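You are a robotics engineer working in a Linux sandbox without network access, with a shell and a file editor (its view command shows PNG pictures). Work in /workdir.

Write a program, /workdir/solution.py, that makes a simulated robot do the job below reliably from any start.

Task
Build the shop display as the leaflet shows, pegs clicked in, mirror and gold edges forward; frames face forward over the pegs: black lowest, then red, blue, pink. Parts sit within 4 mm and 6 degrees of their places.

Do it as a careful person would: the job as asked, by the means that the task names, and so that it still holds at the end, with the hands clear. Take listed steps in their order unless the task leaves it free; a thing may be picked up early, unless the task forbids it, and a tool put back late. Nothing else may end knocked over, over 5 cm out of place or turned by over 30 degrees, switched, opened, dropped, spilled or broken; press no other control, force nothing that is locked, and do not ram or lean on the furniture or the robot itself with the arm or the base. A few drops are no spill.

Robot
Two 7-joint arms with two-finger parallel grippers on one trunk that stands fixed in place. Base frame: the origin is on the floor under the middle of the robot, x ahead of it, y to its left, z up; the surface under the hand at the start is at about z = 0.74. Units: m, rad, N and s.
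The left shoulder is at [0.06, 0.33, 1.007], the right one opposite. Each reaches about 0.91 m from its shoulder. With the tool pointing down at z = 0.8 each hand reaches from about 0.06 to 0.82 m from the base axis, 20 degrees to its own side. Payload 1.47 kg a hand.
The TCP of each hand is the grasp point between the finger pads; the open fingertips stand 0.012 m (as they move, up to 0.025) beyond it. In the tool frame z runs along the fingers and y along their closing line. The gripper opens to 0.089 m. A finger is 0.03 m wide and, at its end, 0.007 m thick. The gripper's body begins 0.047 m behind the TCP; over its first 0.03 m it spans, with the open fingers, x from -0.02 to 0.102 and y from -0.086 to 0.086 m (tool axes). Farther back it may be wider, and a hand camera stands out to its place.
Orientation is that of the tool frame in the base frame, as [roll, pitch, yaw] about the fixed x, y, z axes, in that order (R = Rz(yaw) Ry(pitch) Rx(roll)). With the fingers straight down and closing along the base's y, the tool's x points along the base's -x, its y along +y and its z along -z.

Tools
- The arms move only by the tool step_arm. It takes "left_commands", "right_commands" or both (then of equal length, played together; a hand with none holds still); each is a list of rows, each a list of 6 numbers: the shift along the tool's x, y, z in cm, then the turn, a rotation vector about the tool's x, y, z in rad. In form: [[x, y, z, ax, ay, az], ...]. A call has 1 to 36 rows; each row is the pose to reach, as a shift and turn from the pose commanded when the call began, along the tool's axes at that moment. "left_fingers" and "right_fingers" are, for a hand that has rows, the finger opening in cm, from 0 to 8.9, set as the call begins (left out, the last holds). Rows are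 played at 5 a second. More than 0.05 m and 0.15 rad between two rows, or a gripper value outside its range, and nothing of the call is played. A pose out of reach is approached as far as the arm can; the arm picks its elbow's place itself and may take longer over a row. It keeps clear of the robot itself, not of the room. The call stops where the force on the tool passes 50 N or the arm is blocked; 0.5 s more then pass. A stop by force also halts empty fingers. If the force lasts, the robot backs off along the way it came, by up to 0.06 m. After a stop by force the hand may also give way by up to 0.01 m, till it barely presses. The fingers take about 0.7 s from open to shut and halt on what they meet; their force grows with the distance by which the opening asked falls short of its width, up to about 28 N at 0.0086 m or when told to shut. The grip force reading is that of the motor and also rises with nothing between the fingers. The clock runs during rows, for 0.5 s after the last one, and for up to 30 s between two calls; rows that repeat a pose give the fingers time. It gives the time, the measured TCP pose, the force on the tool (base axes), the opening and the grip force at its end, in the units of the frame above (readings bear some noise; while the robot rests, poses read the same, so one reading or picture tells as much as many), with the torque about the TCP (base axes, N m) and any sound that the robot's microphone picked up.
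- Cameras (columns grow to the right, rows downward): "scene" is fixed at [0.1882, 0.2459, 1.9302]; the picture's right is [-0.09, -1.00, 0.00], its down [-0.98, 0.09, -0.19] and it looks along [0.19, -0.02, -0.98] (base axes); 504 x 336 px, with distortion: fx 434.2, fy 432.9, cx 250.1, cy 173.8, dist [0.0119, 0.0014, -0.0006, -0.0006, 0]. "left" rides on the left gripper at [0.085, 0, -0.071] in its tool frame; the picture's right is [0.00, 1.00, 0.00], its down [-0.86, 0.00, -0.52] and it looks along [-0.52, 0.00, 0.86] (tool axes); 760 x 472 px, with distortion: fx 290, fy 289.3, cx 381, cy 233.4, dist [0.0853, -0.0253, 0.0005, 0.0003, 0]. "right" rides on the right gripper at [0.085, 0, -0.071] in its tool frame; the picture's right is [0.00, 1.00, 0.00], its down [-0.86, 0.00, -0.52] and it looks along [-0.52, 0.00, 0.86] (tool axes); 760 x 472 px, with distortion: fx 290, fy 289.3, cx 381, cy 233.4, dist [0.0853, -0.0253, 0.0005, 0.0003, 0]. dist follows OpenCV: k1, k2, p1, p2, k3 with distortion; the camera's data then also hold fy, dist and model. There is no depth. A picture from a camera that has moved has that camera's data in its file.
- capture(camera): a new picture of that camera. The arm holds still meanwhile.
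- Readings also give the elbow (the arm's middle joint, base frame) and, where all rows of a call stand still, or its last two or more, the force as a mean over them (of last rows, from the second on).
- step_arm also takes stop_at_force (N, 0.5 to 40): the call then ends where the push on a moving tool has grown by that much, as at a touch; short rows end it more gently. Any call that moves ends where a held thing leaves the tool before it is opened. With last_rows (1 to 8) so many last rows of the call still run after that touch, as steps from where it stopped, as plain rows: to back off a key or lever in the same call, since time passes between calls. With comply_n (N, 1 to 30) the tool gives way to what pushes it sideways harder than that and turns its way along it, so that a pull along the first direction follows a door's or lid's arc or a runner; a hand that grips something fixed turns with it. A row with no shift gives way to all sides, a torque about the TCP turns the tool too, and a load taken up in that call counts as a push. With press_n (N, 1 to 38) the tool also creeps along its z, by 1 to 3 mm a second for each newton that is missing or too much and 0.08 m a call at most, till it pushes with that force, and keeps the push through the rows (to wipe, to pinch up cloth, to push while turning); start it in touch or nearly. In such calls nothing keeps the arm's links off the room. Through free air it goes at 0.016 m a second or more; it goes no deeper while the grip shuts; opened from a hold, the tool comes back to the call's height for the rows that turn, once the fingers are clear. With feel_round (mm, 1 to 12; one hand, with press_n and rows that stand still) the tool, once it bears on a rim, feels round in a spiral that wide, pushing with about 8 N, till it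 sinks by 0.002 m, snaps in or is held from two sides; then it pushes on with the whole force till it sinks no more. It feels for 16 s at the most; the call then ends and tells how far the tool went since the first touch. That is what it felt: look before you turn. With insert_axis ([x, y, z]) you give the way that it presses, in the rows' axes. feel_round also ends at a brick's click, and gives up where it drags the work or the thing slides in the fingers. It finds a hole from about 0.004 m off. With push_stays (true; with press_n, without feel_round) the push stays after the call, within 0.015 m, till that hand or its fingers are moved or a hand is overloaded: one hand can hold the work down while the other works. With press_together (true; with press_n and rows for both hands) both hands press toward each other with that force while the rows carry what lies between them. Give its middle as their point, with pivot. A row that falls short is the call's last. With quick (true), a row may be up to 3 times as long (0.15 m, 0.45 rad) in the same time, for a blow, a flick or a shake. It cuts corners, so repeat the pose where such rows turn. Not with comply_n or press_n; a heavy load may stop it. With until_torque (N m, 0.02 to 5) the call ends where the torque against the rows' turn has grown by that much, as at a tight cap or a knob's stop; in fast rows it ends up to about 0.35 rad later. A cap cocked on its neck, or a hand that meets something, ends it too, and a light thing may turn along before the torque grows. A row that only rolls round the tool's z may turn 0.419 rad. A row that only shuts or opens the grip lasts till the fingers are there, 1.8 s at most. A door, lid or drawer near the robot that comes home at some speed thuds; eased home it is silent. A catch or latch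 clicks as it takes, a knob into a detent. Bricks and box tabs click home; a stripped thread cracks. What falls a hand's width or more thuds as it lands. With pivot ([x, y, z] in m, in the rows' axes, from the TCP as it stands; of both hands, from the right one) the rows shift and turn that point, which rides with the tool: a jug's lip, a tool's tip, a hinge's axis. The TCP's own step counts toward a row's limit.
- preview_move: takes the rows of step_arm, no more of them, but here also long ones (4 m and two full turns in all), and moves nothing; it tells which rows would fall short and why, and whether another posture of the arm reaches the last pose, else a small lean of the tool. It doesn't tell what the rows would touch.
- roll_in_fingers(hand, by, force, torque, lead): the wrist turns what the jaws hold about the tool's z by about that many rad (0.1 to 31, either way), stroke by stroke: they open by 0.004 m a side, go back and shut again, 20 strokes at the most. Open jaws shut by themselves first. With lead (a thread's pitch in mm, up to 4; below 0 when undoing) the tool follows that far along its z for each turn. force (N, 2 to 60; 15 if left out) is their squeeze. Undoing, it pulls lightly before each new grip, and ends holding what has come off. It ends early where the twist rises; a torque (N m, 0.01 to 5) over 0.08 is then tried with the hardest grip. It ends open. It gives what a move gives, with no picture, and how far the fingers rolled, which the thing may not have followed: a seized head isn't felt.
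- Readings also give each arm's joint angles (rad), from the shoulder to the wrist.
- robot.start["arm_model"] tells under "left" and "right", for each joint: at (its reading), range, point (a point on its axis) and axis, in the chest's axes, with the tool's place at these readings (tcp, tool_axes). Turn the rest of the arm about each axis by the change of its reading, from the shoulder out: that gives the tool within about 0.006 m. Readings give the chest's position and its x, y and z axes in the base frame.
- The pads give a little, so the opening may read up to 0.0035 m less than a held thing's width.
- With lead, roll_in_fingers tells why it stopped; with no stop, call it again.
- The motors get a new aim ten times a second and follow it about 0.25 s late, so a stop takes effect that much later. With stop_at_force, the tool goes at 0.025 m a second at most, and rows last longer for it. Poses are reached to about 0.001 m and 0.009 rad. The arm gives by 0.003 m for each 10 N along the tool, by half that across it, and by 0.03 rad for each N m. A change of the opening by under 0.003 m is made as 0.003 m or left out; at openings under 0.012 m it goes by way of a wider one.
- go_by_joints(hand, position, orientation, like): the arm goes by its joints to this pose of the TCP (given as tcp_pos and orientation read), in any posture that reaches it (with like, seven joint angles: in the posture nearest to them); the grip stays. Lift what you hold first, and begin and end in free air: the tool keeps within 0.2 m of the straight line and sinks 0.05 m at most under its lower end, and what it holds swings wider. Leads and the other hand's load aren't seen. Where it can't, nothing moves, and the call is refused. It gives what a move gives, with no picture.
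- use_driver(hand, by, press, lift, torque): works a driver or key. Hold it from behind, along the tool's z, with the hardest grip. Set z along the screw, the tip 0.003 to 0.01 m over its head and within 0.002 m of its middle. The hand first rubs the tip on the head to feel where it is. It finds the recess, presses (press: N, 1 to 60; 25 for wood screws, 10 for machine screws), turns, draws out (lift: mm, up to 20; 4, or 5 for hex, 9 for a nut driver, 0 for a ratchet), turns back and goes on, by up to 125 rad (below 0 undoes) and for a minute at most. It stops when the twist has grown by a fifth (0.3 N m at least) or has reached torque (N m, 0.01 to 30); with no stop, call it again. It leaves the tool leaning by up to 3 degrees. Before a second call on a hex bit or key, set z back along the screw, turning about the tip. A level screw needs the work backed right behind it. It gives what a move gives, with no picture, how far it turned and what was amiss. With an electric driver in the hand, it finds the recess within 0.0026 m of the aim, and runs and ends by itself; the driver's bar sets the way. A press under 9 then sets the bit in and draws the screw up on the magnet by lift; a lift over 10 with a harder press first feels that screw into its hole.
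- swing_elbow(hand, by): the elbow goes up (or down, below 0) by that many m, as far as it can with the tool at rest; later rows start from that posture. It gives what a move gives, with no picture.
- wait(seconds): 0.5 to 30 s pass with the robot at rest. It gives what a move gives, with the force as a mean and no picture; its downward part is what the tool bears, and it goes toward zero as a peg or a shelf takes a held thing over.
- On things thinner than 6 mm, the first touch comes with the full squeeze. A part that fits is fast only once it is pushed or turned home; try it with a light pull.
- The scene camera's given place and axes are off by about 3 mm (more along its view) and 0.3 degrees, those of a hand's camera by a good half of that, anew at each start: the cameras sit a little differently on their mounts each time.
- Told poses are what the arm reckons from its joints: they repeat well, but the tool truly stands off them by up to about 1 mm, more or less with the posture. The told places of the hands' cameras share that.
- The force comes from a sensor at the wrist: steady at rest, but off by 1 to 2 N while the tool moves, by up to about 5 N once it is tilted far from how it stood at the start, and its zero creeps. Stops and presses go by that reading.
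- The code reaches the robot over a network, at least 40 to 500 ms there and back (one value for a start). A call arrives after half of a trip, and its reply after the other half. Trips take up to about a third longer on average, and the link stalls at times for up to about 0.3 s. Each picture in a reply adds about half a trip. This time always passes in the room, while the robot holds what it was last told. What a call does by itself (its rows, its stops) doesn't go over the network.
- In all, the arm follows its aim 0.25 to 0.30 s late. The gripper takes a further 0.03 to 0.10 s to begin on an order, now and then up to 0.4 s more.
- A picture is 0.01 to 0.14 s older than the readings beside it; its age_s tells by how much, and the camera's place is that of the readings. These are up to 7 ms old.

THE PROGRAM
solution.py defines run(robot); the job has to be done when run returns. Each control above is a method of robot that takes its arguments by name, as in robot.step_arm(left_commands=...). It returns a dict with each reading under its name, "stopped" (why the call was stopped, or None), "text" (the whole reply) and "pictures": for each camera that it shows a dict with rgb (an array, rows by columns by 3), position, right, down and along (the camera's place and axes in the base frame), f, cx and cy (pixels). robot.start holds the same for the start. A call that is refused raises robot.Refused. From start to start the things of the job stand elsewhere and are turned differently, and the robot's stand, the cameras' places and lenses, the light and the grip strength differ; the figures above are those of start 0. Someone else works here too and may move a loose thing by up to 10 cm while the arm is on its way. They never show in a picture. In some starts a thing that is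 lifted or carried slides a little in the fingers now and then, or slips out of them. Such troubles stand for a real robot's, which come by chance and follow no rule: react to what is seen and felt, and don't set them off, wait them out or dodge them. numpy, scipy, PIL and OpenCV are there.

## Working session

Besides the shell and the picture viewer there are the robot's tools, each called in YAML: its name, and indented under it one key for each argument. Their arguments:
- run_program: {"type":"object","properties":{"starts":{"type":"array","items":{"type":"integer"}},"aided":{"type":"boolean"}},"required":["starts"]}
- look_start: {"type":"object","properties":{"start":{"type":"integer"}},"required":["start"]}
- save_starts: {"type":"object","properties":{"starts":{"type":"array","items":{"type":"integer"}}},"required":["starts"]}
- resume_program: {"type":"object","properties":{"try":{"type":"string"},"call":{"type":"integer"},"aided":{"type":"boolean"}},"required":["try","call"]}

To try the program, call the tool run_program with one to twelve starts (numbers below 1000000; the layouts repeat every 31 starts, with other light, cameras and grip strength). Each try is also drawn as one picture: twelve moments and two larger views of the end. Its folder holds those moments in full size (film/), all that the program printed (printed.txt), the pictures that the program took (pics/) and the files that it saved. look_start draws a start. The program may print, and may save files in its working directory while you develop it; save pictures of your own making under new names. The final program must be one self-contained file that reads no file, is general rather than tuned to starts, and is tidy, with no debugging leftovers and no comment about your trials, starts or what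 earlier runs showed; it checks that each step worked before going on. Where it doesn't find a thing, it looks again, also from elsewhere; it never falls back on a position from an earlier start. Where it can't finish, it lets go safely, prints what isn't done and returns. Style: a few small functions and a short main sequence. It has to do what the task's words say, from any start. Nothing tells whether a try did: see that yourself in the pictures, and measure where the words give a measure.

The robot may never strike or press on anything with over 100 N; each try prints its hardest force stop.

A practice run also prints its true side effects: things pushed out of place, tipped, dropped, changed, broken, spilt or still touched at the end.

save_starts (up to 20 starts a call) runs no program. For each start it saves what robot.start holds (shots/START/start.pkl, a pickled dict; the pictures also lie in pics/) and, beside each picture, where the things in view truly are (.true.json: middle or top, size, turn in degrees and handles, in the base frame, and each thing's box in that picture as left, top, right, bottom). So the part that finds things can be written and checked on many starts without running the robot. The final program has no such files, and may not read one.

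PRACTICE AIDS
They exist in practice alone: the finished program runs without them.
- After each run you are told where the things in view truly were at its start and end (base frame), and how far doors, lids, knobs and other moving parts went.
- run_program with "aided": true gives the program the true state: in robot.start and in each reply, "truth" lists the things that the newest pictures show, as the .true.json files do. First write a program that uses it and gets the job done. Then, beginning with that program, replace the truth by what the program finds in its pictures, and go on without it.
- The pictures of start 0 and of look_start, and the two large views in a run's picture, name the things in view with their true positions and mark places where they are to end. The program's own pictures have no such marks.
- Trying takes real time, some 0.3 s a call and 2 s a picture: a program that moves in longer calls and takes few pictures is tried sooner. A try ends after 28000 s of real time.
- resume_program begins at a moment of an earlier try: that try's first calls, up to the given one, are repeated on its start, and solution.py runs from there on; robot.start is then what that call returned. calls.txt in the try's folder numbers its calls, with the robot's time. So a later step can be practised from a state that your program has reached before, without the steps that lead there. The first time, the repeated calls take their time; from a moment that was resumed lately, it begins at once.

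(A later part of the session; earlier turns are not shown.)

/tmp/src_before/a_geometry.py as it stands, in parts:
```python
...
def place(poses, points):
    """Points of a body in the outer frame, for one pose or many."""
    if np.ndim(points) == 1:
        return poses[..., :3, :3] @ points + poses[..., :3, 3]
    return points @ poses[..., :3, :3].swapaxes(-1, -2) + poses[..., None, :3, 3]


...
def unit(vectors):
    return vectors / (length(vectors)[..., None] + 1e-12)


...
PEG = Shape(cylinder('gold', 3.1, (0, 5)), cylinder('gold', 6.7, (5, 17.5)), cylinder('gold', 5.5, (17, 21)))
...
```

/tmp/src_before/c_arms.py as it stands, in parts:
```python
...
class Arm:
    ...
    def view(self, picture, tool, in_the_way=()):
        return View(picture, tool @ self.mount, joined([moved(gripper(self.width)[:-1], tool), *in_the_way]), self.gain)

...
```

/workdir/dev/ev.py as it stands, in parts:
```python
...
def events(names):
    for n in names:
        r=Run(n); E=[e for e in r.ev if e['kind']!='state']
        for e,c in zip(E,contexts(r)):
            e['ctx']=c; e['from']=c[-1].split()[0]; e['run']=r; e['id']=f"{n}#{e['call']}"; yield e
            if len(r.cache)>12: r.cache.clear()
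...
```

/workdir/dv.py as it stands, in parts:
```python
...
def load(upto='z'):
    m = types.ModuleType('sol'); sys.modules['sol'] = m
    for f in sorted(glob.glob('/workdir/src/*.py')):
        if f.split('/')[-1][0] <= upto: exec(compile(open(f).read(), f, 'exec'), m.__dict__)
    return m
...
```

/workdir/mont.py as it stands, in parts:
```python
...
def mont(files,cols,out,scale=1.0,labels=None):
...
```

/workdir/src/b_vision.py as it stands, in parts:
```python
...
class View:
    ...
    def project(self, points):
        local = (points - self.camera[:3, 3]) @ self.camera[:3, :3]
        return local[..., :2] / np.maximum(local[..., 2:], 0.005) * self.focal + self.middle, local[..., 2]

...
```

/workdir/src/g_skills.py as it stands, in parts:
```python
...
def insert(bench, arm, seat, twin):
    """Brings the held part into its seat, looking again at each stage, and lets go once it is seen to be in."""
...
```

View /workdir/start0/pics/000_scene.png

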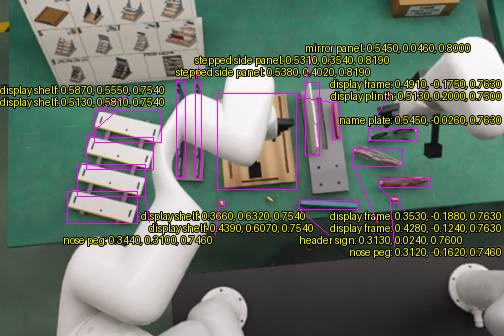

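```bash
cd /workdir && grep -n "bring seat peg" runs/016_start26/log.txt | head -3; python dev/lg.py 016_26 118 175 | cut -c1-260
```

```text
558:   265 #118 bring seat peg (0 -88 42)
694:   381 #163 bring seat peg (0 -38 70)
727:   406 #173 bring seat peg (0 -38 70)
118  confirm seat shelf (0 73 126) shelf@(637 250 869)
118   sits_right seat shelf (0 73 126) shelf@(637 250 869)
118     track plinth@(562 251 750) 0.004 0.74 of 149 moved (0.7 -0.2 0.0) (0 0 0.8) = 1 (562 250 740) yaw -89.7 tilt 0 | e-t (0.4 0.3 0.0) yaw -90 tilt 0
118     fit share 0.59 of 75 moved (0.3 0.2 -0.1) (0 0 0) = (636 251 866) yaw -89.7 tilt 0.0
118    0.76 of 84 moved (-1.2 0 0.0) (-0.6 -0.4 0.9)
118    misfit 0.31 (0.5 -0.4 0.6) (-0.1 -0.3 0.0) = 1 (635 250 867) yaw -89.7 tilt 0.3 | e-t (0.3 0.3 1.0) yaw -90 tilt 0
118 bring seat peg (0 -88 42)
118  best_plan peg@(353 152 746) = plan 9.2 right grasp at(0 0 -5) z(0.00 -1.00 0.00) x(0.00 00 -1.00) w13 > left grasp at(0 0 15) z(0.00 00 -1.00) x(0.00 -1.00 0.00) w13
118  take_hold peg@(353 152 746) right grasp at(0 0 -5) z(0.00 -1.00 0.00) x(0.00 00 -1.00) w13
118   move left (300 620 1120) yaw -38.3 tilt 180.0 step l n=18  -> (302.7 624.4 1116.9) F(-0.1 0.2 0.0) w54.5  step l n=3  -> (300.5 619.8 1120.1) F(-0.2 0.3 0.2) w54.5
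120   move right (338 148 815) yaw -164.1 tilt 180 0.025 step r n=36 fingers=2.5 -> (406.1 91.0 854.7) F(0.3 0.3 0.2) w24.8  step r n=6 fingers=2.5 -> (334.7 147.6 815.3) F(-0.2 0.2 0.3) w24.8 step r n=4 fingers=2.5 -> (338.4 147.6 815.4) F(-0.1 0.4 0.0) w24.8
124   track peg@(353 152 746) 0.64 of 189 moved (1.3 -0.4 -0.1) (0.1 0.2 -7.3) = 1 (344 150 746) yaw 98.6 tilt 90 | e-t (0.2 -0.5 0.2) yaw 6.0 tilt 90
125   step r n=17 saf=6 -> (339.2 149.3 765.6) F(-0.3 0.6 0.2) w24.8
126   track peg@(354 152 746) 0.45 of 136 moved (-0.1 -0.4 -0.2) (-0.1 1.2 -2.3) = 1 (344 150 746) yaw 96.4 tilt 90 | e-t (0 -0.9 0.2) yaw 6.0 tilt 90
126   close_on right peg@(354 151 746) step r n=2 fingers=0 -> (339.4 149.5 765.7) F(-0.3 0.4 0.4) w13.2 step r n=6  -> (338.8 149.5 805.5) F(-0.4 0.3 0.0) w13.2
128  hand_over plan 9.2 right grasp at(0 0 -5) z(0.00 -1.00 0.00) x(0.00 00 -1.00) w13 > left grasp at(0 0 15) z(0.00 00 -1.00) x(0.00 -1.00 0.00) w13
128   move right (566 -220 817) yaw -119.9 tilt 137.4 step r n=36  -> (536.8 -161.7 840.6) F(-0.9 1.2 1.7) w13.2  step r n=9  -> (564.5 -221.2 815.6) F(-1.5 1.7 2.1) w13.2 
130   take_over right left grasp at(0 0 15) z(0.00 00 -1.00) x(0.00 -1.00 0.00) w13
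130    track_held right
131     fit share 0.45 of 115 moved (-0.2 0.2 0.3) (-0.4 0.1 0.1)
131     fit share 0.54 of 128 moved (1.2 5.3 -0.2) (-1.7 0.8 0.2) =  (565 -200 804) yaw 165.3 tilt 57.9 | e-t (1.0 4.6 -0.7) yaw -76.0 tilt 57
131    move left (595 -148 842) yaw 104.1 tilt 122.1 0.025 step l n=27 fingers=2.5 -> (594.4 -148.6 841.9) F(0 0.4 -0.1) w25.1  step r n=2 fingers=0 -> (564.4 -221.0 815.8) F(-1.1 1.4 1.5) w13.2
134    0.54 of 139 moved (-0.1 -2.6 0.3) (0.1 0.4 -0.3)
135    step l n=8 saf=5 -> (578.9 -177.0 823.4) F(-0.2 0.2 0.0) w25.1
135    close_on left peg@(569 -195 810) step l n=2 fingers=0 -> (579.4 -176.8 823.8) F(0 -0.1 -0.2) w12.9
136   let_go right step r n=2 fingers=2.0 -> (564.4 -220.9 815.8) F(-1.2 1.5 1.5) w20.5 step r n=5  -> (572.3 -253.6 852.1) F(-1.1 1.6 1.8) w20.5 step l n=2 fingers=0 -> (579.3 -176.8 823.9) F(-0.2 0 -0.3) w12.9
139  insert left seat peg (0 -88 42) (0 0 0) yaw 30 tilt 0.0
139   move right (300 -620 1120) yaw -103.1 tilt 180.0 step r n=17  -> (297.6 -620 1119.1) F(-0.2 0.3 0.1) w20.5  step r n=3  -> (300 -620.4 1120.1) F(-0.5 0.3 -0.1) w20.5
141   move left (475 250 849) yaw -149.7 tilt 180.0 step l n=36  -> (483.5 241.2 890.9) F(0.1 -0.2 -0.1) w12.9  step l n=3  -> (475.0 250.3 848.3) F(-0.1 0.1 -0.1) w12.9
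143   track_held left
144    fit share 0.41 of 115 moved (-0.2 -0.2 -0.3) (0 -0.4 0.1)
144    fit share 0.40 of 133 moved (4.1 2.1 -7.1) (-7.7 13.7 -0.1)
144    look_at 0.164
144     TROUBLE no place to look from =  (474 250 812) yaw -59.7 tilt 0.1 | e-t (-1.0 -0.4 0.8) yaw 31.0 tilt 2
144    track plinth@(562 250 750) 0.004 0.63 of 176 moved (0 0.7 -1.0) (0 0 -0.1) = 1 (562 251 739) yaw -89.8 tilt 0 | e-t (0.4 1.0 -1.0) yaw -90 tilt 0
144    fit share 0.72 of 102 moved (-0.1 0 -0.1) (0 0 0) = (474 251 781) yaw -89.8 tilt 0.0
144   misfit 9.85 (1.0 -0.3 31.5) (0.1 -0.1 0.1)
145   step l n=5 saf=5 -> (475.4 251.5 826.7) F(-0.4 0.3 -0.2) w12.9
145   track_held left 0
146    fit share 0.32 of 111 moved (0 -0.4 -0.2) (0.1 -0.2 0.0)
146    fit share 0.44 of 116 moved (2.9 1.4 -4.8) (0.4 -1.0 0.0) =  (478 252 786) yaw -59.7 tilt 1.2 | e-t (1.3 0.2 -3.6) yaw 31.0 tilt 2
146    track plinth@(562 251 749) 0.004 0.62 of 141 moved (0.2 -0.5 -0.8) (0 0 -0.1) = 1 (563 251 739) yaw -89.9 tilt 0 | e-t (0.6 0.6 -0.8) yaw -90 tilt 0
146    fit share 0.72 of 95 moved (-0.2 0 0.0) (0 0 0.0) = (474 250 781) yaw -89.9 tilt 0.0
146   misfit 1.82 (-1.9 2.9 4.7) (1.1 0.3 0.2)
147   step l n=9 saf=4 -> (473.4 249.2 824.6) F(0 0.3 0.4) w12.9 STOP9 touch
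147   feel_down left 12 step l n=5 press_n=12 feel_round=3 -> (472.8 252.0 820.3) F(0.9 -0.7 1.5) w12.9 STOP5 it sank and bears again, or is held from two sides
148   track_held left 0
149    fit share 0.36 of 96 moved (0.3 0.2 0.3) (-0.2 0.2 0)
149    fit share 0.35 of 103 moved (0.5 0.3 -0.3) (-2.1 3.6 -0.1) =  (475 252 780) yaw -60.4 tilt 1.3 | e-t (2.0 0.4 -3.7) yaw 34.0 tilt 2
149    track plinth@(563 251 749) 0.004 0.44 of 124 moved (-1.2 1.5 -0.5) (0 0 0.0) = 1 (561 252 739) yaw -89.8 tilt 0 | e-t (-0.6 2.1 -0.5) yaw -90 tilt 0
149    fit share 0.70 of 75 moved (0 -0.1 -0.1) (0 0 0) = (473 252 781) yaw -89.9 tilt 0.0
149   misfit 0.73 (-0.6 1.6 -1.6) (0.9 -0.9 -0.5)
149   let_go left step l n=2 fingers=2.0 -> (472.4 252.1 820.1) F(-0.1 0.2 -0.2) w19.5 step l n=5  -> (472.3 252.7 870.0) F(-0.2 0 0.0) w19.5
151  click_in left seat peg (0 -88 42) 0
152   step l n=2 fingers=0 -> (473.5 252.1 846.8) F(0.1 0 0.2) w0.0
153   step l n=2 fingers=0 -> (473.4 252.2 846.5) F(0 0.2 0.2) w0.0
154   step l n=24 saf=18 -> (475.1 252.1 829.0) F(-0.1 0.1 2.2) w0 STOP17 touch
155   step l n=17 saf=28 -> (474.3 251.6 829.0) F(-0.9 0.1 3.0) w0 STOP12 touch
156   step l n=17 saf=40 -> (475.6 251.5 827.9) F(-0.6 0.6 2.7) w0 STOP14 touch
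157   step l n=3  -> (474.7 251.1 867.9) F(0 0.1 -0.4) w0.0
158   step l n=2 fingers=3.0 -> (474.7 251.1 867.8) F(0 -0.1 -0.3) w30.0 = 1
159  confirm seat peg (0 -88 42) peg@(475 252 790)
159   sits_right seat peg (0 -88 42) peg@(475 252 790)
159     track plinth@(561 252 749) 0.004 0.64 of 199 moved (0.6 -1.4 -0.6) (0 0 0.1) = 1 (562 251 739) yaw -89.8 tilt 0 | e-t (0 0.6 -0.6) yaw -90 tilt 0
159     fit share 0.56 of 72 moved (-0.1 0 0) (0 0 0.0) = (474 250 781) yaw -89.8 tilt 0.0
159    0.64 of 122 moved (0.4 -1.7 -2.3) (-0.6 2.9 -4.3)
159    misfit 1.30 (-0.4 1.4 -3.9) (-2.0 -1.5 -4.9) = 0 (475 250 777) yaw -64.7 tilt 2.5 | e-t (1.4 0.7 -5.0) yaw 37.0 tilt 0
159   look_at 0.164
159    move left (458 260 874) yaw -175.0 tilt 153.3 step l n=10  -> (457.0 259.5 874.2) F(-0.4 -0.4 0.3) w30 
161   look_at 0.164
161    move left (498 251 872) yaw -95.0 tilt 157.8 step l n=20  -> (497.0 250.3 872.5) F(0 0 0.2) w30 
163   sits_right seat peg (0 -88 42) peg@(475 251 788)
163     track plinth@(562 251 749) 0.004 0.63 of 337 moved (-0.2 -0.2 -0.1) (0 0 -0.1) = 1 (562 250 740) yaw -89.8 tilt 0 | e-t (-0.2 0.4 -0.1) yaw -90 tilt 0
163     fit share 0.71 of 163 moved (0.1 0 0.2) (0 0 0.0) = (474 250 782) yaw -89.8 tilt 0.0
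163    0.61 of 296 moved (-1.8 -0.5 4.2) (3.9 -1.2 -3.0)
163    misfit 0.19 (0 -0.3 -0.4) (-0.9 2.5 -7.8) = 1 (473 251 782) yaw -67.6 tilt 2.6 | e-t (-0.4 0.2 -0.9) yaw 37.0 tilt 0
163 bring seat peg (0 -38 70)
163  best_plan peg@(406 348 746) = plan 17.5 left grasp at(0 0 11) z(0.00 -0.71 -0.71) x(0.00 0.71 -0.71) w13 spot (588 -120 746) yaw -65.9 tilt 90 cpu 1.3
163  take_hold peg@(406 348 746) left grasp at(0 0 11) z(0.00 -0.71 -0.71) x(0.00 0.71 -0.71) w13
163   move left (405 356 819) yaw -82.0 tilt 135.0 0.029 step l n=13  -> (402.9 355.2 818.9) F(-0.6 0 -0.1) w30 
165   track peg@(406 348 746) 0.00 of 111 moved (0 0 0.0) (0 0 0) = 0 (407 337 746) yaw -172.0 tilt 90 | e-t (-68.0 97.8 -46.8) yaw 37.0 tilt 0
165   TROUBLE the peg is not where it was
165 empty_hands
165 seek peg@(406 348 746)
165  look_at 0.312
165   move left (461 406 965) yaw -106.4 tilt 150.2 step l n=9  -> (461.1 406.1 966.0) F(-0.1 0.1 -0.4) w30 
167  look_at 0.312
167   move left (342 253 948) yaw -154.5 tilt 156.5 step l n=15  -> (341.7 252.2 949.1) F(0.3 0 -0.2) w30 
169  find share 0.42 of 482
169  look_at 0.164
169   move left (435 458 825) yaw -14.8 tilt 165.1 step l n=25  -> (433.2 457.5 825.4) F(0.1 0 0.0) w30 
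171  look_at 0.164
171   move left (433 445 828) yaw -109.1 tilt 162.2 step l n=20  -> (431.2 445.5 828.2) F(-0.3 -0.1 -0.2) w30 
173  track peg@(448 431 747) 0.43 of 429 moved (0.9 -3.0 0.2) (-0.1 0.1 -1.0) = 1 (439 431 746) yaw 75.1 tilt 90 | e-t (-24.7 178.2 -46.8) yaw 37.0 tilt 0
173 bring seat peg (0 -38 70)
173  best_plan peg@(449 428 746) = plan 14.9 left grasp at(0 0 11) z(0.00 -1.00 0.00) x(0.00 0.00 1.00) w13 spot (556 -122 746) yaw -166.2 tilt 90 cpu 1.1
173  take_hold peg@(449 428 746) left grasp at(0 0 11) z(0.00 -1.00 0.00) x(0.00 0.00 1.00) w13
173   move left (450 428 815) yaw -14.9 tilt 180 0.029 step l n=21  -> (448.2 428.0 816.4) F(-0.2 0 0.0) w30 
175   track peg@(449 428 746) 0.49 of 155 moved (-0.2 0.8 -0.1) (0.1 0.1 -4.7) = 1 (439 433 746) yaw 70.4 tilt 90 | e-t (-24.9 179.1 -46.8) yaw 37.0 tilt 0
```

```bash
cd /workdir && cat /tmp/q.py | head -30; grep -h "fell short\|short\|blocked\|limit" runs/016_start*/log.txt | cut -c1-330 | head -20
```

```text
import sys; sys.path.insert(0,'/workdir/dev'); from rp import *
for n in sys.argv[1:]:
    r=Run(n); B=r.bench(30); out={'l':[],'r':[]}
    for l in open(r.dir+'/log.txt'):
        m=re.search(r'#(\d+) +step (\w) .* q\((.*)\)',l)
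        if m:
            a=B.arms[m[2]=='r']; q=np.array(m[3].split(),float); T,P,_=a.chain.forward(q[None]); qn,ok=a.chain.solve(T); Pn=a.chain.forward(qn)[1]
            out[m[2]].append((int(m[1]),q,qn[0],P[0,3],Pn[0,3],T[0]))
    for s in 'lr':
        print(n,s,' '.join(f"{c}:{(q[2]-qn[2]):+.1f}" for c,q,qn,e,en,T in out[s][::max(1,len(out[s])//28)]))
        print('    elbow z',np.percentile([e[2] for _,_,_,e,_,_ in out[s]],[0,10,50,90]),'dev',np.percentile([np.linalg.norm(e-en) for _,_,_,e,en,_ in out[s]],[50,90,100]),'q1',np.percentile([q[0] for _,q,*_ in out[s]],[0,50,100]))
print(B.arms[0].chain.low,B.arms[0].chain.high,B.arms[0].chain.points,B.arms[0].chain.axes,B.arms[1].chain.points[:2],B.arms[1].chain.axes[:2],sep='\n')
   874 #427   step l n=30 stop_at_force=40 -> (482.8 200.9 852.1) F(0.2 0.6 2.7) w0.0 stopped in row 30 (left hand): the force on the tool passed its limit at 50 N (the readings are from after the stop); the commanded pose is now the measured one
   707 #308    step l n=5 press_n=12 feel_round=3 -> (390.6 138.0 824.7) F(-0.7 -0.9 3.2) w12.8 stopped in row 5 (left hand): the force on the tool passed its limit at 50 N (the readings are from after the stop); the commanded pose is now the measured one
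   423 #202     step r n=36  -> (611.4 -104.2 1010.3) F(0.0 -1.9 -3.7) w25.2 stopped in row 6 (right hand): the arm was blocked (hand on the other arm); the commanded pose is now the measured one q(2.64 -1.04 -2.01 1.11 0.12 1.59 1.96)
   782 #353    step l n=23  -> (492.9 264.5 1000.1) F(4.6 1.6 3.2) w7.1 stopped in row 19 (left hand): the force on the tool passed its limit at 56 N (the readings are from after the stop); the commanded pose is now the measured one q(0.86 -0.45 -0.61 2.40 -0.53 0.83 1.24)
   784 #354    step l n=7  -> (476.7 253.1 1009.6) F(3.8 2.3 2.5) w3.2 stopped in row 5 (left hand): the force on the tool passed its limit at 65 N (the readings are from after the stop); the commanded pose is now the measured one q(0.78 -0.56 -0.51 2.52 -0.60 0.74 1.52)
   785 #355    step l n=5  -> (466.8 244.5 1014.2) F(5.8 3.7 1.9) w0.0 stopped in row 4 (left hand): the force on the tool passed its limit at 69 N (the readings are from after the stop); the commanded pose is now the measured one
   786 #356    step l n=5  -> (462.4 238.6 1017.1) F(5.3 5.2 4.3) w0.0 stopped in row 4 (left hand): the force on the tool passed its limit at 70 N (the readings are from after the stop); the commanded pose is now the measured one
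   799 #360    step l n=5  -> (497.2 186.0 986.5) F(4.9 0.4 3.4) w0.0 stopped in row 5 (left hand): the force on the tool passed its limit at 55 N (the readings are from after the stop); the commanded pose is now the measured one
```

```bash
cd /workdir && cat /tmp/pg.py | head -40; OMP_NUM_THREADS=1 python dev/rp.py 016_26 126.0 134 144.0 146.0 163.2 | tail -3; cat dv.py | head -60
```

```text
import sys; sys.path.insert(0,'/workdir'); sys.path.insert(0,'/workdir/dev')
L=list(map(int,sys.argv[1:])); sys.argv=['x']; from off import *
X,Y,Z=S.X,S.Y,S.Z
G=[]
for tilt in (0,6,12,18):
    # tool comes from +Y, leaning toward the head; lower (stem side) tip corner at z=6.8
    t=np.radians(tilt); along=np.array([0,-np.cos(t),-np.sin(t)]); up=np.array([0,-np.sin(t),np.cos(t)])
    far=np.array([0,-5.5,0])+0*up; tipc=np.array([0,-5.5+30*np.sin(t),7.0])+15*up
    tool=S.pose_of(up,np.cross(along,up),along,tipc*1e-3-S.tip_of(.013)*along)
    G.append((tool,tool,np.array([0,0,.012]),.013,.027,0,S.moved(S.swept_hand(.013,.027),tool),S.moved(S.swept_hand(.013,.02),tool)))
G=np.array(G,S.GRASP)
for s in L:
    B=scene(s); site=S.choose_site(B); site=B.plinth.pose if site is None else site; line=f'{s:2d} x{site[0,3]:.2f} y{site[1,3]:.2f} {"T" if site[0,1]<0 else " "}'
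    for seat in B.seats[7:11]:
        gone=[B.plinth]+[t for t in B.parts() if t.kind.name in('side panel','shelf','peg')]
        obs=S.joined([B.boxes(*gone),S.display_before(B,seat,site)])
        yaws=np.radians(np.arange(-180,180,15)); tw=S.pose(turn=np.outer(yaws,Z))
        c=S.hold_costs(B.arms,site@seat.at@tw,G,False,obs)
        line+=' |'
        for a in (0,1):
            m=c[a].min(0); ok=np.isfinite(c[a,:,:2].min(1))
            line+=f" {'lr'[a]}{ok.sum():2d}"+(f"({np.degrees(yaws[c[a,:,:2].min(1).argmin()]):4.0f} {m[:2].min():.1f})" if ok.any() else ' '*10)
    print(line,flush=True)
# dev helpers: load the source parts as one module, truth poses, overlays
import glob, numpy as np, cv2, math, types, sys
def load(upto='z'):
    m = types.ModuleType('sol'); sys.modules['sol'] = m
    for f in sorted(glob.glob('/workdir/src/*.py')):
        if f.split('/')[-1][0] <= upto: exec(compile(open(f).read(), f, 'exec'), m.__dict__)
    return m
def true_pose(S, t):
    n = t['name']; yaw = math.radians(t['yaw']); c = np.array(t['centre'], float)
    for key, shape, off in (('plinth', S.PLINTH, 0), ('side', S.PANEL, -math.pi / 2), ('shelf', S.SHELF, 0), ('mirror', S.MIRROR, 0), ('header', S.HEADER, 0), ('plate', S.PLATE, 0)):
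        if key in n:
            T = S.pose(turn=[0, 0, yaw + off]); T[:3, 3] = c - T[:3, :3] @ shape.centre
            T[2, 3] = t['foot_top_z'][0]
            return key, shape, T
    if 'frame' in n: return 'frame', S.FRAMES['blue'], S.pose([c[0], c[1], t['foot_top_z'][0]], [0, 0, yaw])
    if 'peg' in n:
        T = S.pose(turn=[0, 0, yaw]) @ S.pose(turn=[0, math.radians(t['tilt']), 0]); T[:3, 3] = c + [0, 0, 0.0005] - T[:3, :3] @ S.PEG.centre
        return 'peg', S.PEG, T
def green_level(pics):
    c = np.concatenate([p['rgb'][::4, ::4].reshape(-1, 3) for p in pics]).astype(float)
    m = (c[:, 1] > 1.35 * c[:, 0]) & (c[:, 1] > 1.05 * c[:, 2]) & (c[:, 1] > 60)
    return np.percentile(c[m, 1], 75)
def cam_pose(S, p): return S.pose_of(p['right'], p['down'], p['along'], p['position'])
def overlay(S, v, items, others=None, sc=2, reach=3):
    im = cv2.resize(v.rgb[:, :, ::-1].copy(), None, fx=sc, fy=sc, interpolation=cv2.INTER_CUBIC)
    pt = lambda u: tuple(np.round(((u + 0.5) * sc - 0.5) * 16).astype(int))
    for shape, T in items:
        o = S.Outline(v, shape, T, S.joined([]) if others is None else others)
        if len(o.at) < 1: continue
        seen, clear = o.measure(T, reach); px = v.project(S.place(T, o.at))[0]
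        for a, b, c in zip(px, seen, clear):
            cv2.circle(im, pt(a), 16, (0, 255, 255) if c > 0.3 else (0, 0, 255), -1, cv2.LINE_AA, 4)
            if c > 0.3: cv2.line(im, pt(a), pt(b), (255, 0, 255), 1, cv2.LINE_AA, 4)
    return im[::-1, ::-1].copy()
def survey_views(S, s, which=slice(2, None)):
    import pickle; from data import survey
    st = pickle.load(open(f'/workdir/shots/{s}/start.pkl', 'rb')); P = survey(s); cal = {}
    for c in ('left', 'right'):
        T = S.pose(st[c + '_tcp_pos'], S.Rotation.from_euler('xyz', st[c + '_orientation']).as_rotvec())
        m = S.inverse(T) @ cam_pose(S, st['pictures'][c]); pics = [p for k, p in P[2:] if k == c]; g = (160 / green_level(pics)) ** 0.8
        cal[c] = m, S.calibrated(m, [S.View(p, m, S.joined([]), g) for p in pics[:3]], 0.0888), g
    def view(c, p, w=0.0888):
        m, mm, g = cal[c]; tool = cam_pose(S, p) @ S.inverse(m)
        v = S.View(p, tool @ mm, S.moved(S.gripper(w)[:-1], tool), g); v.tool = tool; return v
    return [view(c, p) for c, p in P[which]], view
```

View /workdir/view/a.png

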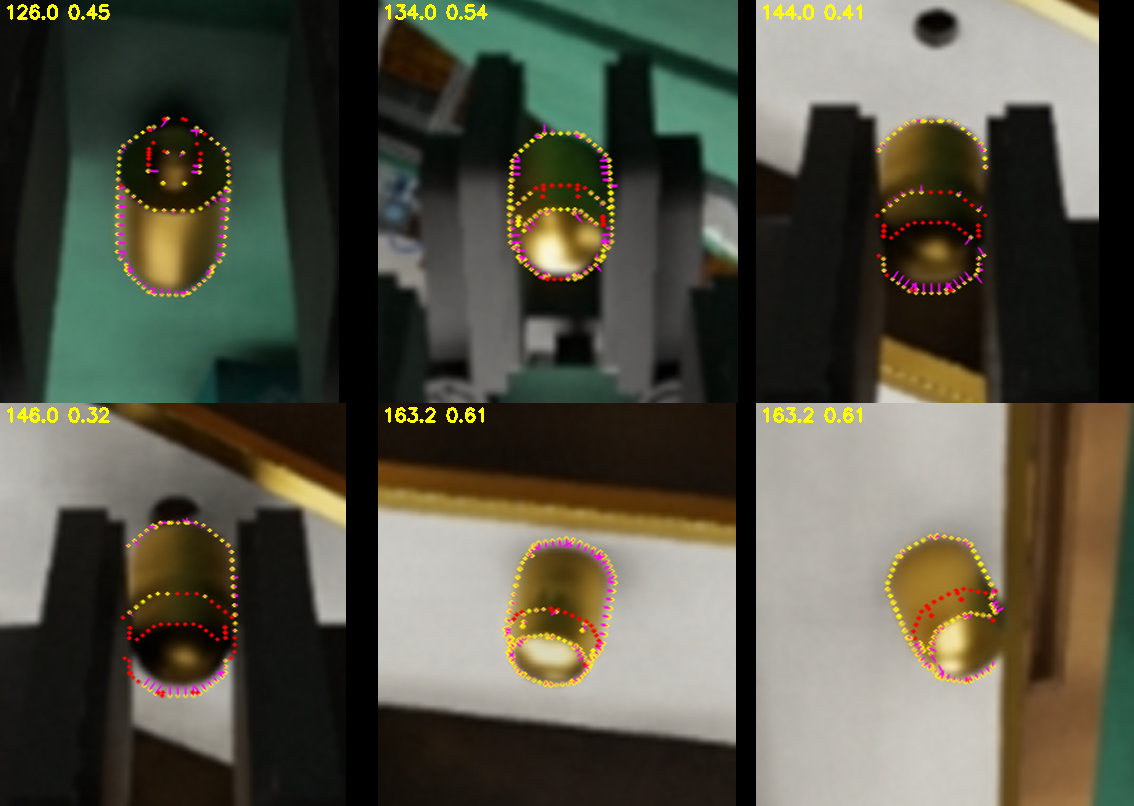

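```bash
cd /workdir && cat > /tmp/pp.py <<'E'
import sys; sys.path.insert(0,'/workdir/dev'); from ev import *
ims=[];labels=[]
for e in events(['016_26','016_22','016_6','016_17','016_1','016_0','016_9']):
    if e.get('names')!='peg' or e['kind']!='refit' or e['from'] not in('track','sits_right'): continue
    T=e['result']['pose']; sh=e['result']['matched']/(e['result']['expected']+4)
    if sh<0.4: continue
    for vv in e['views']:
        eye=vv[1][:3,3]; c=S.place(T,S.PEG.centre); d=np.linalg.norm(eye-c); w=(eye-c)/d
        if abs(w@T[:3,2])<0.3 and d<0.19:
            v=e['run'].view(vv); u=S.unit(np.cross(T[:3,2],w)); zz,uu=np.meshgrid(np.arange(-4,26,0.1),np.arange(-11,11,0.1))
            P=T[:3,3]+zz[...,None]*1e-3*T[:3,2]+uu[...,None]*1e-3*u
            px=v.project(P)[0].astype('f4'); im=cv2.remap(v.rgb[:,:,::-1].copy(),px,None,cv2.INTER_CUBIC)
            for z in (0,5,10,15,21): cv2.line(im,(int((z+4)*10),0),(int((z+4)*10),25),(255,255,255),1)
            for r in (-6.5,-3,3,6.5): cv2.line(im,(0,int((r+11)*10)),(25,int((r+11)*10)),(255,255,255),1)
            ims.append(im); labels.append(f"{e['id']} d{d*1000:.0f} {w@T[:3,2]:.2f}")
print(len(ims)); mont(ims[:16],4,'view/a.png',labels=labels[:16])
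E
OMP_NUM_THREADS=1 python /tmp/pp.py; grep -h -A12 '"nose peg"' shots/15/pics/000_scene.true.json | head -40; python - <<'E'
import json,glob
for f in glob.glob('/workdir/shots/15/pics/*scene*.true.json'):
    d=json.load(open(f)); d=d if isinstance(d,list) else d.get('things',d)
    for t in d:
        if 'peg' in t.get('name',''): print(t)
E
```

```text
20
{"time_s": 0.0, "things": [{"name": "display plinth", "centre": [0.659, 0.302, 0.75], "size": [0.196, 0.256, 0.02], "yaw": -89.0, "tilt": 0, "foot_top_z": [0.74, 0.76], "box": [206, 146, 291, 249]}, {"name": "stepped side panel", "centre": [0.698, 0.505, 0.819], "size": [0.222, 0.005, 0.15], "yaw": 0.0, "tilt": 0, "foot_top_z": [0.744, 0.894], "box": [154, 122, 167, 229]}, {"name": "stepped side panel", "centre": [0.698, 0.457, 0.819], "size": [0.222, 0.005, 0.15], "yaw": 0.0, "tilt": 0, "foot_top_z": [0.744, 0.894], "box": [176, 122, 186, 229]}, {"name": "display shelf", "centre": [0.591, 0.66, 0.754], "size": [0.18, 0.048, 0.005], "yaw": -93.0, "tilt": 0, "foot_top_z": [0.752, 0.757], "box": [62, 219, 139, 241]}, {"name": "display frame", "centre": [0.694, -0.07, 0.763], "size": [0.137, 0.013, 0.047], "yaw": 75.0, "tilt": 0, "foot_top_z": [0.74, 0.787], "box": [370, 170, 425, 185]}, {"name": "display shelf", "centre": [0.669, 0.656, 0.754], "size": [0.18, 0.048, 0.005], "yaw": -93.0, "tilt": 0, "foot_top_z": [0.752, 0.757], "box": [66, 188, 142, 209]}, {"name": "display frame", "centre": [0.508, -0.108, 0.763], "size": [0.137, 0.013, 0.047], "yaw": -114.0, "tilt": 0, "foot_top_z": [0.74, 0.787], "box": [395, 239, 453, 263]}, {"name": "display shelf", "centre": [0.747, 0.651, 0.754], "size": [0.18, 0.048, 0.005], "yaw": -93.0, "tilt": 0, "foot_top_z": [0.752, 0.757], "box": [70, 159, 144, 179]}, {"name": "display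 frame", "centre": [0.8, -0.053, 0.763], "size": [0.137, 0.013, 0.047], "yaw": -61.0, "tilt": 0, "foot_top_z": [0.74, 0.787], "box": [363, 123, 407, 151]}, {"name": "display shelf", "centre": [0.825, 0.647, 0.754], "size": [0.18, 0.048, 0.005], "yaw": -93.0, "tilt": 0, "foot_top_z": [0.752, 0.757], "box": [74, 129, 147, 149]}, {"name": "display frame", "centre": [0.587, -0.063, 0.763], "size": [0.137, 0.013, 0.047], "yaw": -102.0, "tilt": 0, "foot_top_z": [0.74, 0.787], "box": [372, 212, 429, 227]}, {"name": "mirror panel", "centre": [0.722, 0.122, 0.8], "size": [0.18, 0.004, 0.112], "yaw": -3.0, "tilt": 0, "foot_top_z": [0.744, 0.856], "box": [316, 124, 326, 206]}, {"name": "header sign", "centre": [0.726, 0.173, 0.76], "size": [0.15, 0.012, 0.04], "yaw": -175.0, "tilt": 0, "foot_top_z": [0.74, 0.78], "box": [290, 139, 306, 201]}, {"name": "name plate", "centre": [0.719, 0.05, 0.763], "size": [0.1, 0.004, 0.034], "yaw": -3.0, "tilt": 0, "foot_top_z": [0.746, 0.78], "box": [345, 150, 350, 191]}, {"name": "nose peg", "centre": [0.478, 0.015, 0.746], "size": [0.013, 0.013, 0.021], "yaw": -17.0, "tilt": 90, "foot_top_z": [0.74, 0.753], "box": [367, 263, 374, 273]}, {"name": "nose peg", "centre": [0.595, 0.118, 0.762], "size": [0.013, 0.013, 0.021], "yaw": -114.0, "tilt": 0, "foot_top_z": [0.751, 0.772], "box": [321, 216, 327, 223]}]}
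{'name': 'nose peg', 'centre': [0.478, 0.015, 0.746], 'size': [0.013, 0.013, 0.021], 'yaw': -17.0, 'tilt': 90, 'foot_top_z': [0.74, 0.753], 'box': [367, 263, 374, 273]}
{'name': 'nose peg', 'centre': [0.595, 0.118, 0.762], 'size': [0.013, 0.013, 0.021], 'yaw': -114.0, 'tilt': 0, 'foot_top_z': [0.751, 0.772], 'box': [321, 216, 327, 223]}
```

View /workdir/view/a.png

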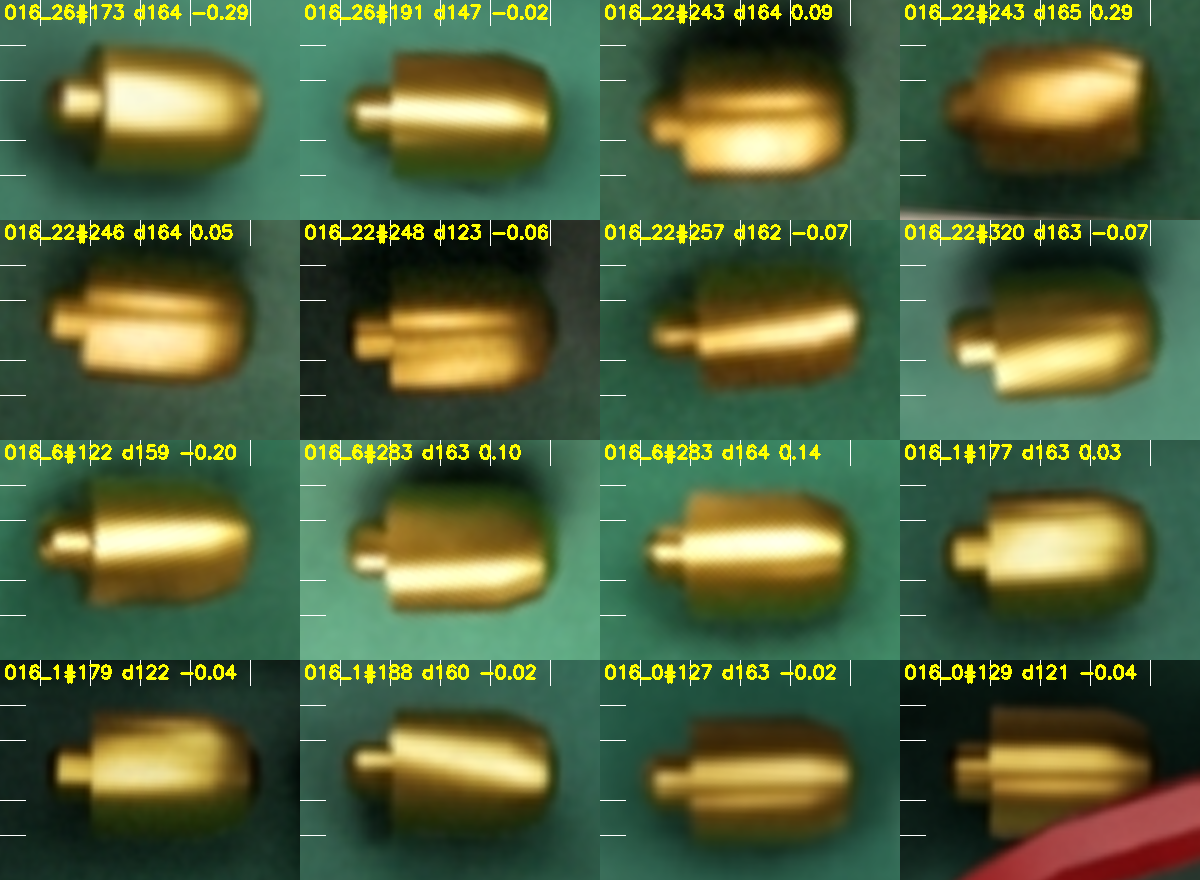

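```bash
cd /workdir && OMP_NUM_THREADS=1 python /tmp/q.py 016_4 016_9 016_6 016_0 016_22 | cut -c1-330; grep -ho "feel_round=3 -> .*" runs/01[3-6]_start*/log.txt | sed -E 's/.*w[0-9.]+ //; s/stopped in row [0-9]+ \(\w+ hand\): //; s/[0-9.]+/N/g' | cut -c1-200 | sort | uniq -c
```

```text
016_4 l 1:-0.1 11:+0.1 13:+0.8 15:-0.0 17:-0.0 19:-1.0 25:-0.4 39:-0.4 46:-0.1 64:+0.9 73:+0.2 99:+1.2 106:+1.2 113:+0.7 115:+0.1 117:-0.0 119:+0.8 121:-0.5 127:-0.3
    elbow z [1.15 1.23 1.27 1.29] dev [0.06 0.22 0.27] q1 [-0.3   0.53  1.22]
016_4 r 2:+0.2 4:+0.4 6:+0.3 8:+0.3 10:-0.0 33:+0.0 35:-0.1 48:-0.0 50:-0.1 54:+0.1 56:-0.0 130:-1.2 131:-1.2 132:-1.2
    elbow z [1.12 1.21 1.26 1.3 ] dev [0.02 0.21 0.24] q1 [0.34 0.91 3.01]
016_9 l 1:+0.1 11:+0.4 13:+1.3 15:+0.6 17:+0.3 19:+0.1 25:+0.7 34:+0.5 41:+0.6 50:+1.2 58:+0.9 69:+0.4 77:+0.8 87:+0.3 94:+0.7 103:+0.2 111:+0.6 121:+0.7 128:+0.4 139:+0.2
    elbow z [1.16 1.25 1.29 1.3 ] dev [0.03 0.08 0.12] q1 [-0.24  0.2   0.6 ]
016_9 r 2:+0.1 4:+0.3 6:+0.3 8:+0.2 10:-0.0 131:-0.3 140:+0.2 169:-0.2 171:-0.3 173:-2.8 175:-1.3
    elbow z [1.21 1.23 1.26 1.3 ] dev [0.02 0.18 0.24] q1 [0.36 1.02 3.06]
016_6 l 1:-0.1 13:+0.6 17:-2.2 25:-1.2 42:-1.4 58:-1.2 74:-1.2 90:-1.1 107:-1.0 118:-1.9 125:-1.4 139:-1.0 147:-1.0 158:-1.5 191:-0.5 223:-0.8 237:-0.3 288:-0.1 306:-0.1 338:+0.1 349:-0.1 353:-0.1 357:-0.6 369:-0.2 382:-0.2 387:-0.6 391:-0.4 395:-1.1 399:-0.1 403:-0.0 415:-0.2 419:-2.1 424:-1.8 428:-0.5 432:-0.6 444:-1.8 448:-1.
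    elbow z [1.03 1.12 1.24 1.29] dev [0.12 0.29 0.39] q1 [0.21 1.32 3.01]
016_6 r 2:+0.1 6:+0.3 10:-0.0 123:-0.0 159:-0.5 182:-1.8 194:-1.7 203:-1.7 213:-1.3 221:-1.7 249:-0.3 268:-0.3 272:-0.6 274:-0.6 276:-0.1 280:-0.0 284:-0.1 298:-0.5 326:-0.4 330:-0.1 366:+0.3 372:+0.5 377:+0.6 381:+0.0 406:+0.3 410:+0.1 435:-0.2 439:-0.4 443:-0.1
    elbow z [1.   1.16 1.24 1.3 ] dev [0.04 0.17 0.28] q1 [-0.02  1.45  2.67]
016_0 l 1:-0.1 13:+0.9 17:+0.0 25:-0.5 41:-0.2 57:-0.9 77:-0.7 96:-0.4 113:-0.4 124:-0.1 146:+0.1 269:+0.9 284:+0.7 301:+0.4 345:+1.6 349:+0.6 353:+0.6 357:+0.5 361:+0.3 373:+0.4 377:+0.5 381:+0.1 385:-0.1 403:+0.7 433:+0.6 437:-0.0 441:+0.2 455:+0.0 460:-0.9 464:-1.4 468:-0.7 472:-0.4 476:-0.1
    elbow z [1.16 1.22 1.28 1.3 ] dev [0.05 0.13 0.32] q1 [-0.47  0.59  2.62]
016_0 r 2:+0.5 10:+0.2 132:+1.0 177:+0.8 185:+0.4 189:+0.4 193:+0.4 197:-0.2 201:-0.2 205:-0.2 210:-0.2 214:-0.2 218:-0.2 222:-0.2 226:-0.2 230:-0.2 234:-0.2 238:-0.2 242:-0.2 246:-0.2 250:-0.2 254:-0.2 258:-0.2 262:-0.1 266:+1.1 302:+0.7 326:+0.1 335:+0.3 364:-0.1 386:-0.8 447:+0.2 477:-0.2 485:-0.1
    elbow z [1.03 1.23 1.23 1.29] dev [0.02 0.08 0.34] q1 [-0.55  1.96  2.21]
016_22 l 1:+0.3 13:+1.6 17:+0.4 25:+0.0 29:+0.2 33:+0.1 46:-0.1 50:-0.1 54:-0.1 63:-0.2 93:-0.0 97:+0.6 105:+0.7 117:+0.7 126:+0.8 142:+0.9 159:+0.9 176:+0.6 191:+1.1 222:+1.6 236:+0.3 240:-0.2 244:+0.1 258:+0.2 293:+0.2 322:+0.1 331:+0.1 335:-0.1 348:+0.1 374:+0.3 378:+0.3 383:-0.1 420:+1.5 462:+1.5
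    elbow z [1.11 1.16 1.25 1.3 ] dev [0.03 0.14 0.23] q1 [-0.44  0.44  1.58]
016_22 r 2:+0.2 4:+0.4 6:+0.3 8:+0.3 10:-0.0 34:-0.1 36:-0.2 38:-0.2 40:-0.1 42:-0.1 65:-0.5 67:-0.1 75:+0.1 78:-0.1 82:+0.3 84:-0.0 194:+0.0 219:-0.1 266:-0.2 291:-0.0 305:-0.1 313:+0.0 315:-0.0 317:+0.0 319:-0.1 321:+0.0 338:+0.1 340:+0.6 346:+0.7 356:+0.6 391:+0.5 418:+0.5 437:+0.4 461:+0.3
    elbow z [1.21 1.23 1.27 1.3 ] dev [0.02 0.08 0.11] q1 [-0.67  0.55  1.92]
[-2.9  -1.87 -2.9   0.5  -2.9  -1.51 -2.9 ]
[2.9  1.91 2.9  3.01 2.9  2.96 2.9 ]
[[0.06 0.33 1.01]
 [0.06 0.33 1.01]
 [0.06 0.33 1.3 ]
 [0.11 0.31 1.3 ]
 [0.42 0.15 1.3 ]
 [0.42 0.15 1.3 ]
 [0.49 0.12 1.2 ]]
[[ 0.    0.   -1.  ]
 [ 0.34  0.94  0.  ]
 [ 0.   -0.   -1.  ]
 [ 0.44  0.9   0.  ]
 [-0.87  0.43  0.23]
 [ 0.44  0.9  -0.  ]
 [ 0.   -0.    1.  ]]
[[ 0.06 -0.33  1.01]
 [ 0.06 -0.33  1.01]]
[[ 0.    0.    1.  ]
 [-0.99  0.15  0.  ]]
     25 
     45 it sank and bears again, or is held from two sides; the commanded pose is now the measured one
      1 the force on the tool passed its limit at N N (the readings are from after the stop); the commanded pose is now the measured one
```

```bash
cd /workdir && f(){ awk -v a=$2 -v b=$3 '{c=substr($2,2)+0} c>=a && c<=b && /move |step . n=.* q\(/' runs/016_start$1/log.txt | sed -E 's/ +/ /g; s/F\([^)]*\)//' | cut -c1-230; echo; }; f 9 168 178; f 4 127 134; f 6 10 26; f 0 444 470; sed -n 1,12p runs/016_start9/calls.txt | cut -c1-200
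```

```text
 421 #168 move right (385 187 863) yaw -149.0 tilt 137.5
 425 #169 step r n=13 -> (385.0 185.7 862.1)  w30.1 q(1.70 0.50 -0.82 2.17 -0.84 -0.19 -1.78)
 425 #170 move right (359 220 970) yaw 98.5 tilt 166.0
 432 #171 step r n=22 -> (358.8 219.0 969.5)  w30.1 q(1.67 0.45 -0.68 1.61 0.18 0.96 -0.73)
 432 #172 move right (316 90 912) yaw -31.7 tilt 131.3
 439 #173 step r n=23 -> (315.7 89.2 910.2)  w30.1 q(2.39 -0.42 -1.33 2.52 -1.94 0.57 3.04)
 439 #174 move right (294 193 818) yaw -65.2 tilt 157.3
 443 #175 step r n=12 -> (299.3 165.3 887.8)  w30.1 q(3.06 -0.64 -1.75 2.17 -1.39 0.86 3.07)

 294 #127 step l n=31 -> (551.8 245.8 831.1)  w48.0 q(0.86 0.44 -0.89 2.09 0.91 0.98 -2.12)
 296 #129 move right (466 175 920) yaw -127.5 tilt 135.7
 304 #130 step r n=36 -> (582.8 -9.8 982.7)  w88.9 q(2.56 -0.47 -1.83 1.97 -1.14 0.71 -1.27)
 308 #131 step r n=13 -> (462.7 175.1 918.3)  w88.9 q(3.01 -0.75 -1.90 1.96 -1.74 0.74 -1.90)
 312 #132 step r n=14 -> (467.0 175.1 919.7)  w88.9 q(3.01 -0.75 -1.91 1.95 -1.74 0.74 -1.90)
 312 #133 move right (300 -620 1120) yaw 80.1 tilt 180.0

 24 #10 step r n=19 -> (300.1 -620.1 1120.1)  w88.7 q(0.35 -0.61 -0.84 1.91 -0.45 1.66 1.03)
 24 #10 move left (420 550 1100) yaw 0.0 tilt 157.1 0.089
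 30 #11 step l n=22 -> (419.3 549.9 1100.8)  w88.7 q(0.21 -0.61 -0.66 2.21 -0.23 1.07 -0.36)
 30 #12 move left (660 550 1100) yaw 0.0 tilt 142.8 0.089
 33 #13 step l n=10 -> (659.8 550.3 1100.4)  w88.7 q(0.57 0.25 -1.09 1.73 0.71 0.79 -0.83)
 33 #14 move left (660 250 1100) yaw 0.0 tilt 142.8 0.089
 36 #15 step l n=11 -> (660.0 249.9 1100.0)  w88.7 q(1.75 0.18 -1.67 1.94 0.17 0.57 0.03)
 36 #16 move left (420 250 1100) yaw 0.0 tilt 157.1 0.089
 39 #17 step l n=12 -> (419.4 250.1 1100.1)  w88.7 q(2.41 0.95 -2.50 2.35 0.62 1.24 -0.30)
 39 #18 move left (448 343 878) yaw -9.1 tilt 158.0 0.017
 58 #19 step l n=20 fingers=1.7 -> (446.9 343.5 877.9)  w16.8 q(2.21 0.52 -2.18 2.73 1.02 0.55 -0.96)
 65 #24 move left (437 122 870) yaw 0.0 tilt 158.0
 70 #25 step l n=22 -> (437.0 121.8 870.2)  w4.8 q(2.35 0.68 -1.71 2.56 0.92 0.54 -0.05)

 915 #444 step r n=16 -> (418.3 -164.2 1098.7)  w19.5 q(0.87 -0.58 -0.24 2.29 -0.41 1.12 0.76)
 916 #446 move right (660 -163 1100) yaw 0.0 tilt 142.8 0.089
 919 #447 step r n=10 -> (658.9 -161.6 1098.6)  w88.9 q(0.79 0.06 -0.48 1.86 -0.28 0.62 0.48)
 919 #448 move right (660 22 1100) yaw 0.0 tilt 142.8 0.089
 922 #449 step r n=9 -> (657.4 23.5 1098.8)  w88.9 q(0.99 0.39 -0.46 1.44 -0.25 0.81 0.72)
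 923 #451 move right (420 11 1100) yaw 0.0 tilt 157.1 0.089
 926 #452 step r n=10 -> (420.2 10.9 1100.5)  w88.9 q(1.20 -0.16 -0.28 1.93 -0.39 1.15 1.03)
 926 #453 move right (300 -620 1120) yaw -87.9 tilt 180.0
 931 #454 step r n=21 -> (301.0 -621.1 1120.4)  w88.9 q(0.47 -0.68 -0.89 1.89 -0.51 1.71 1.16)
 931 #454 move left (420 631 1100) yaw 0.0 tilt 157.1 0.089
 933 #455 step l n=9 -> (418.8 631.1 1099.1)  w29.9 q(0.32 -0.51 -0.92 2.05 -0.20 1.07 -0.54)
 935 #457 move left (660 601 1100) yaw 0.0 tilt 142.8 0.089
 938 #458 step l n=10 -> (659.6 601.2 1099.5)  w88.9 q(1.68 -0.39 -2.00 1.67 -0.13 0.69 -0.39)
 938 #459 move left (660 293 1100) yaw 0.0 tilt 142.8 0.089
 941 #460 step l n=12 -> (659.0 293.6 1099.2)  w88.9 q(1.62 0.41 -1.72 1.94 0.64 0.66 -0.36)
 941 #461 move left (420 351 1100) yaw 0.0 tilt 157.1 0.089
 944 #462 step l n=13 -> (419.1 351.3 1099.3)  w88.9 q(2.08 0.97 -2.55 2.36 0.73 1.33 -0.67)
 944 #463 move left (267 -18 928) yaw 5.1 tilt 161.5
 950 #464 step l n=19 -> (267.3 -18.1 926.7)  w88.9 q(2.62 0.84 -1.96 2.38 1.11 1.39 0.25)
 950 #465 move left (272 -51 930) yaw -150.7 tilt 162.2
 956 #466 step l n=27 -> (272.7 -51.0 928.7)  w88.9 q(2.58 0.33 -1.49 2.10 0.05 1.14 -1.56)
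 956 #467 move left (248 135 981) yaw 116.4 tilt 131.9
 961 #468 step l n=19 -> (247.9 134.8 979.4)  w88.9 q(2.31 -0.70 -0.71 2.57 -0.94 1.89 -2.38)
 961 #469 move left (495 143 1076) yaw -125.6 tilt 167.8
 967 #470 step l n=23 -> (494.6 142.3 1074.6)  w88.9 q(2.46 -0.43 -1.80 1.50 -0.28 1.70 -1.55)

1 3.7 s step_arm
2 10.9 s step_arm
3 11.4 s capture
4 14.7 s step_arm
5 15.1 s capture
6 18.4 s step_arm
7 18.9 s capture
8 22.2 s step_arm
9 22.6 s capture
10 28.0 s step_arm
11 33.4 s step_arm
12 33.9 s capture
```

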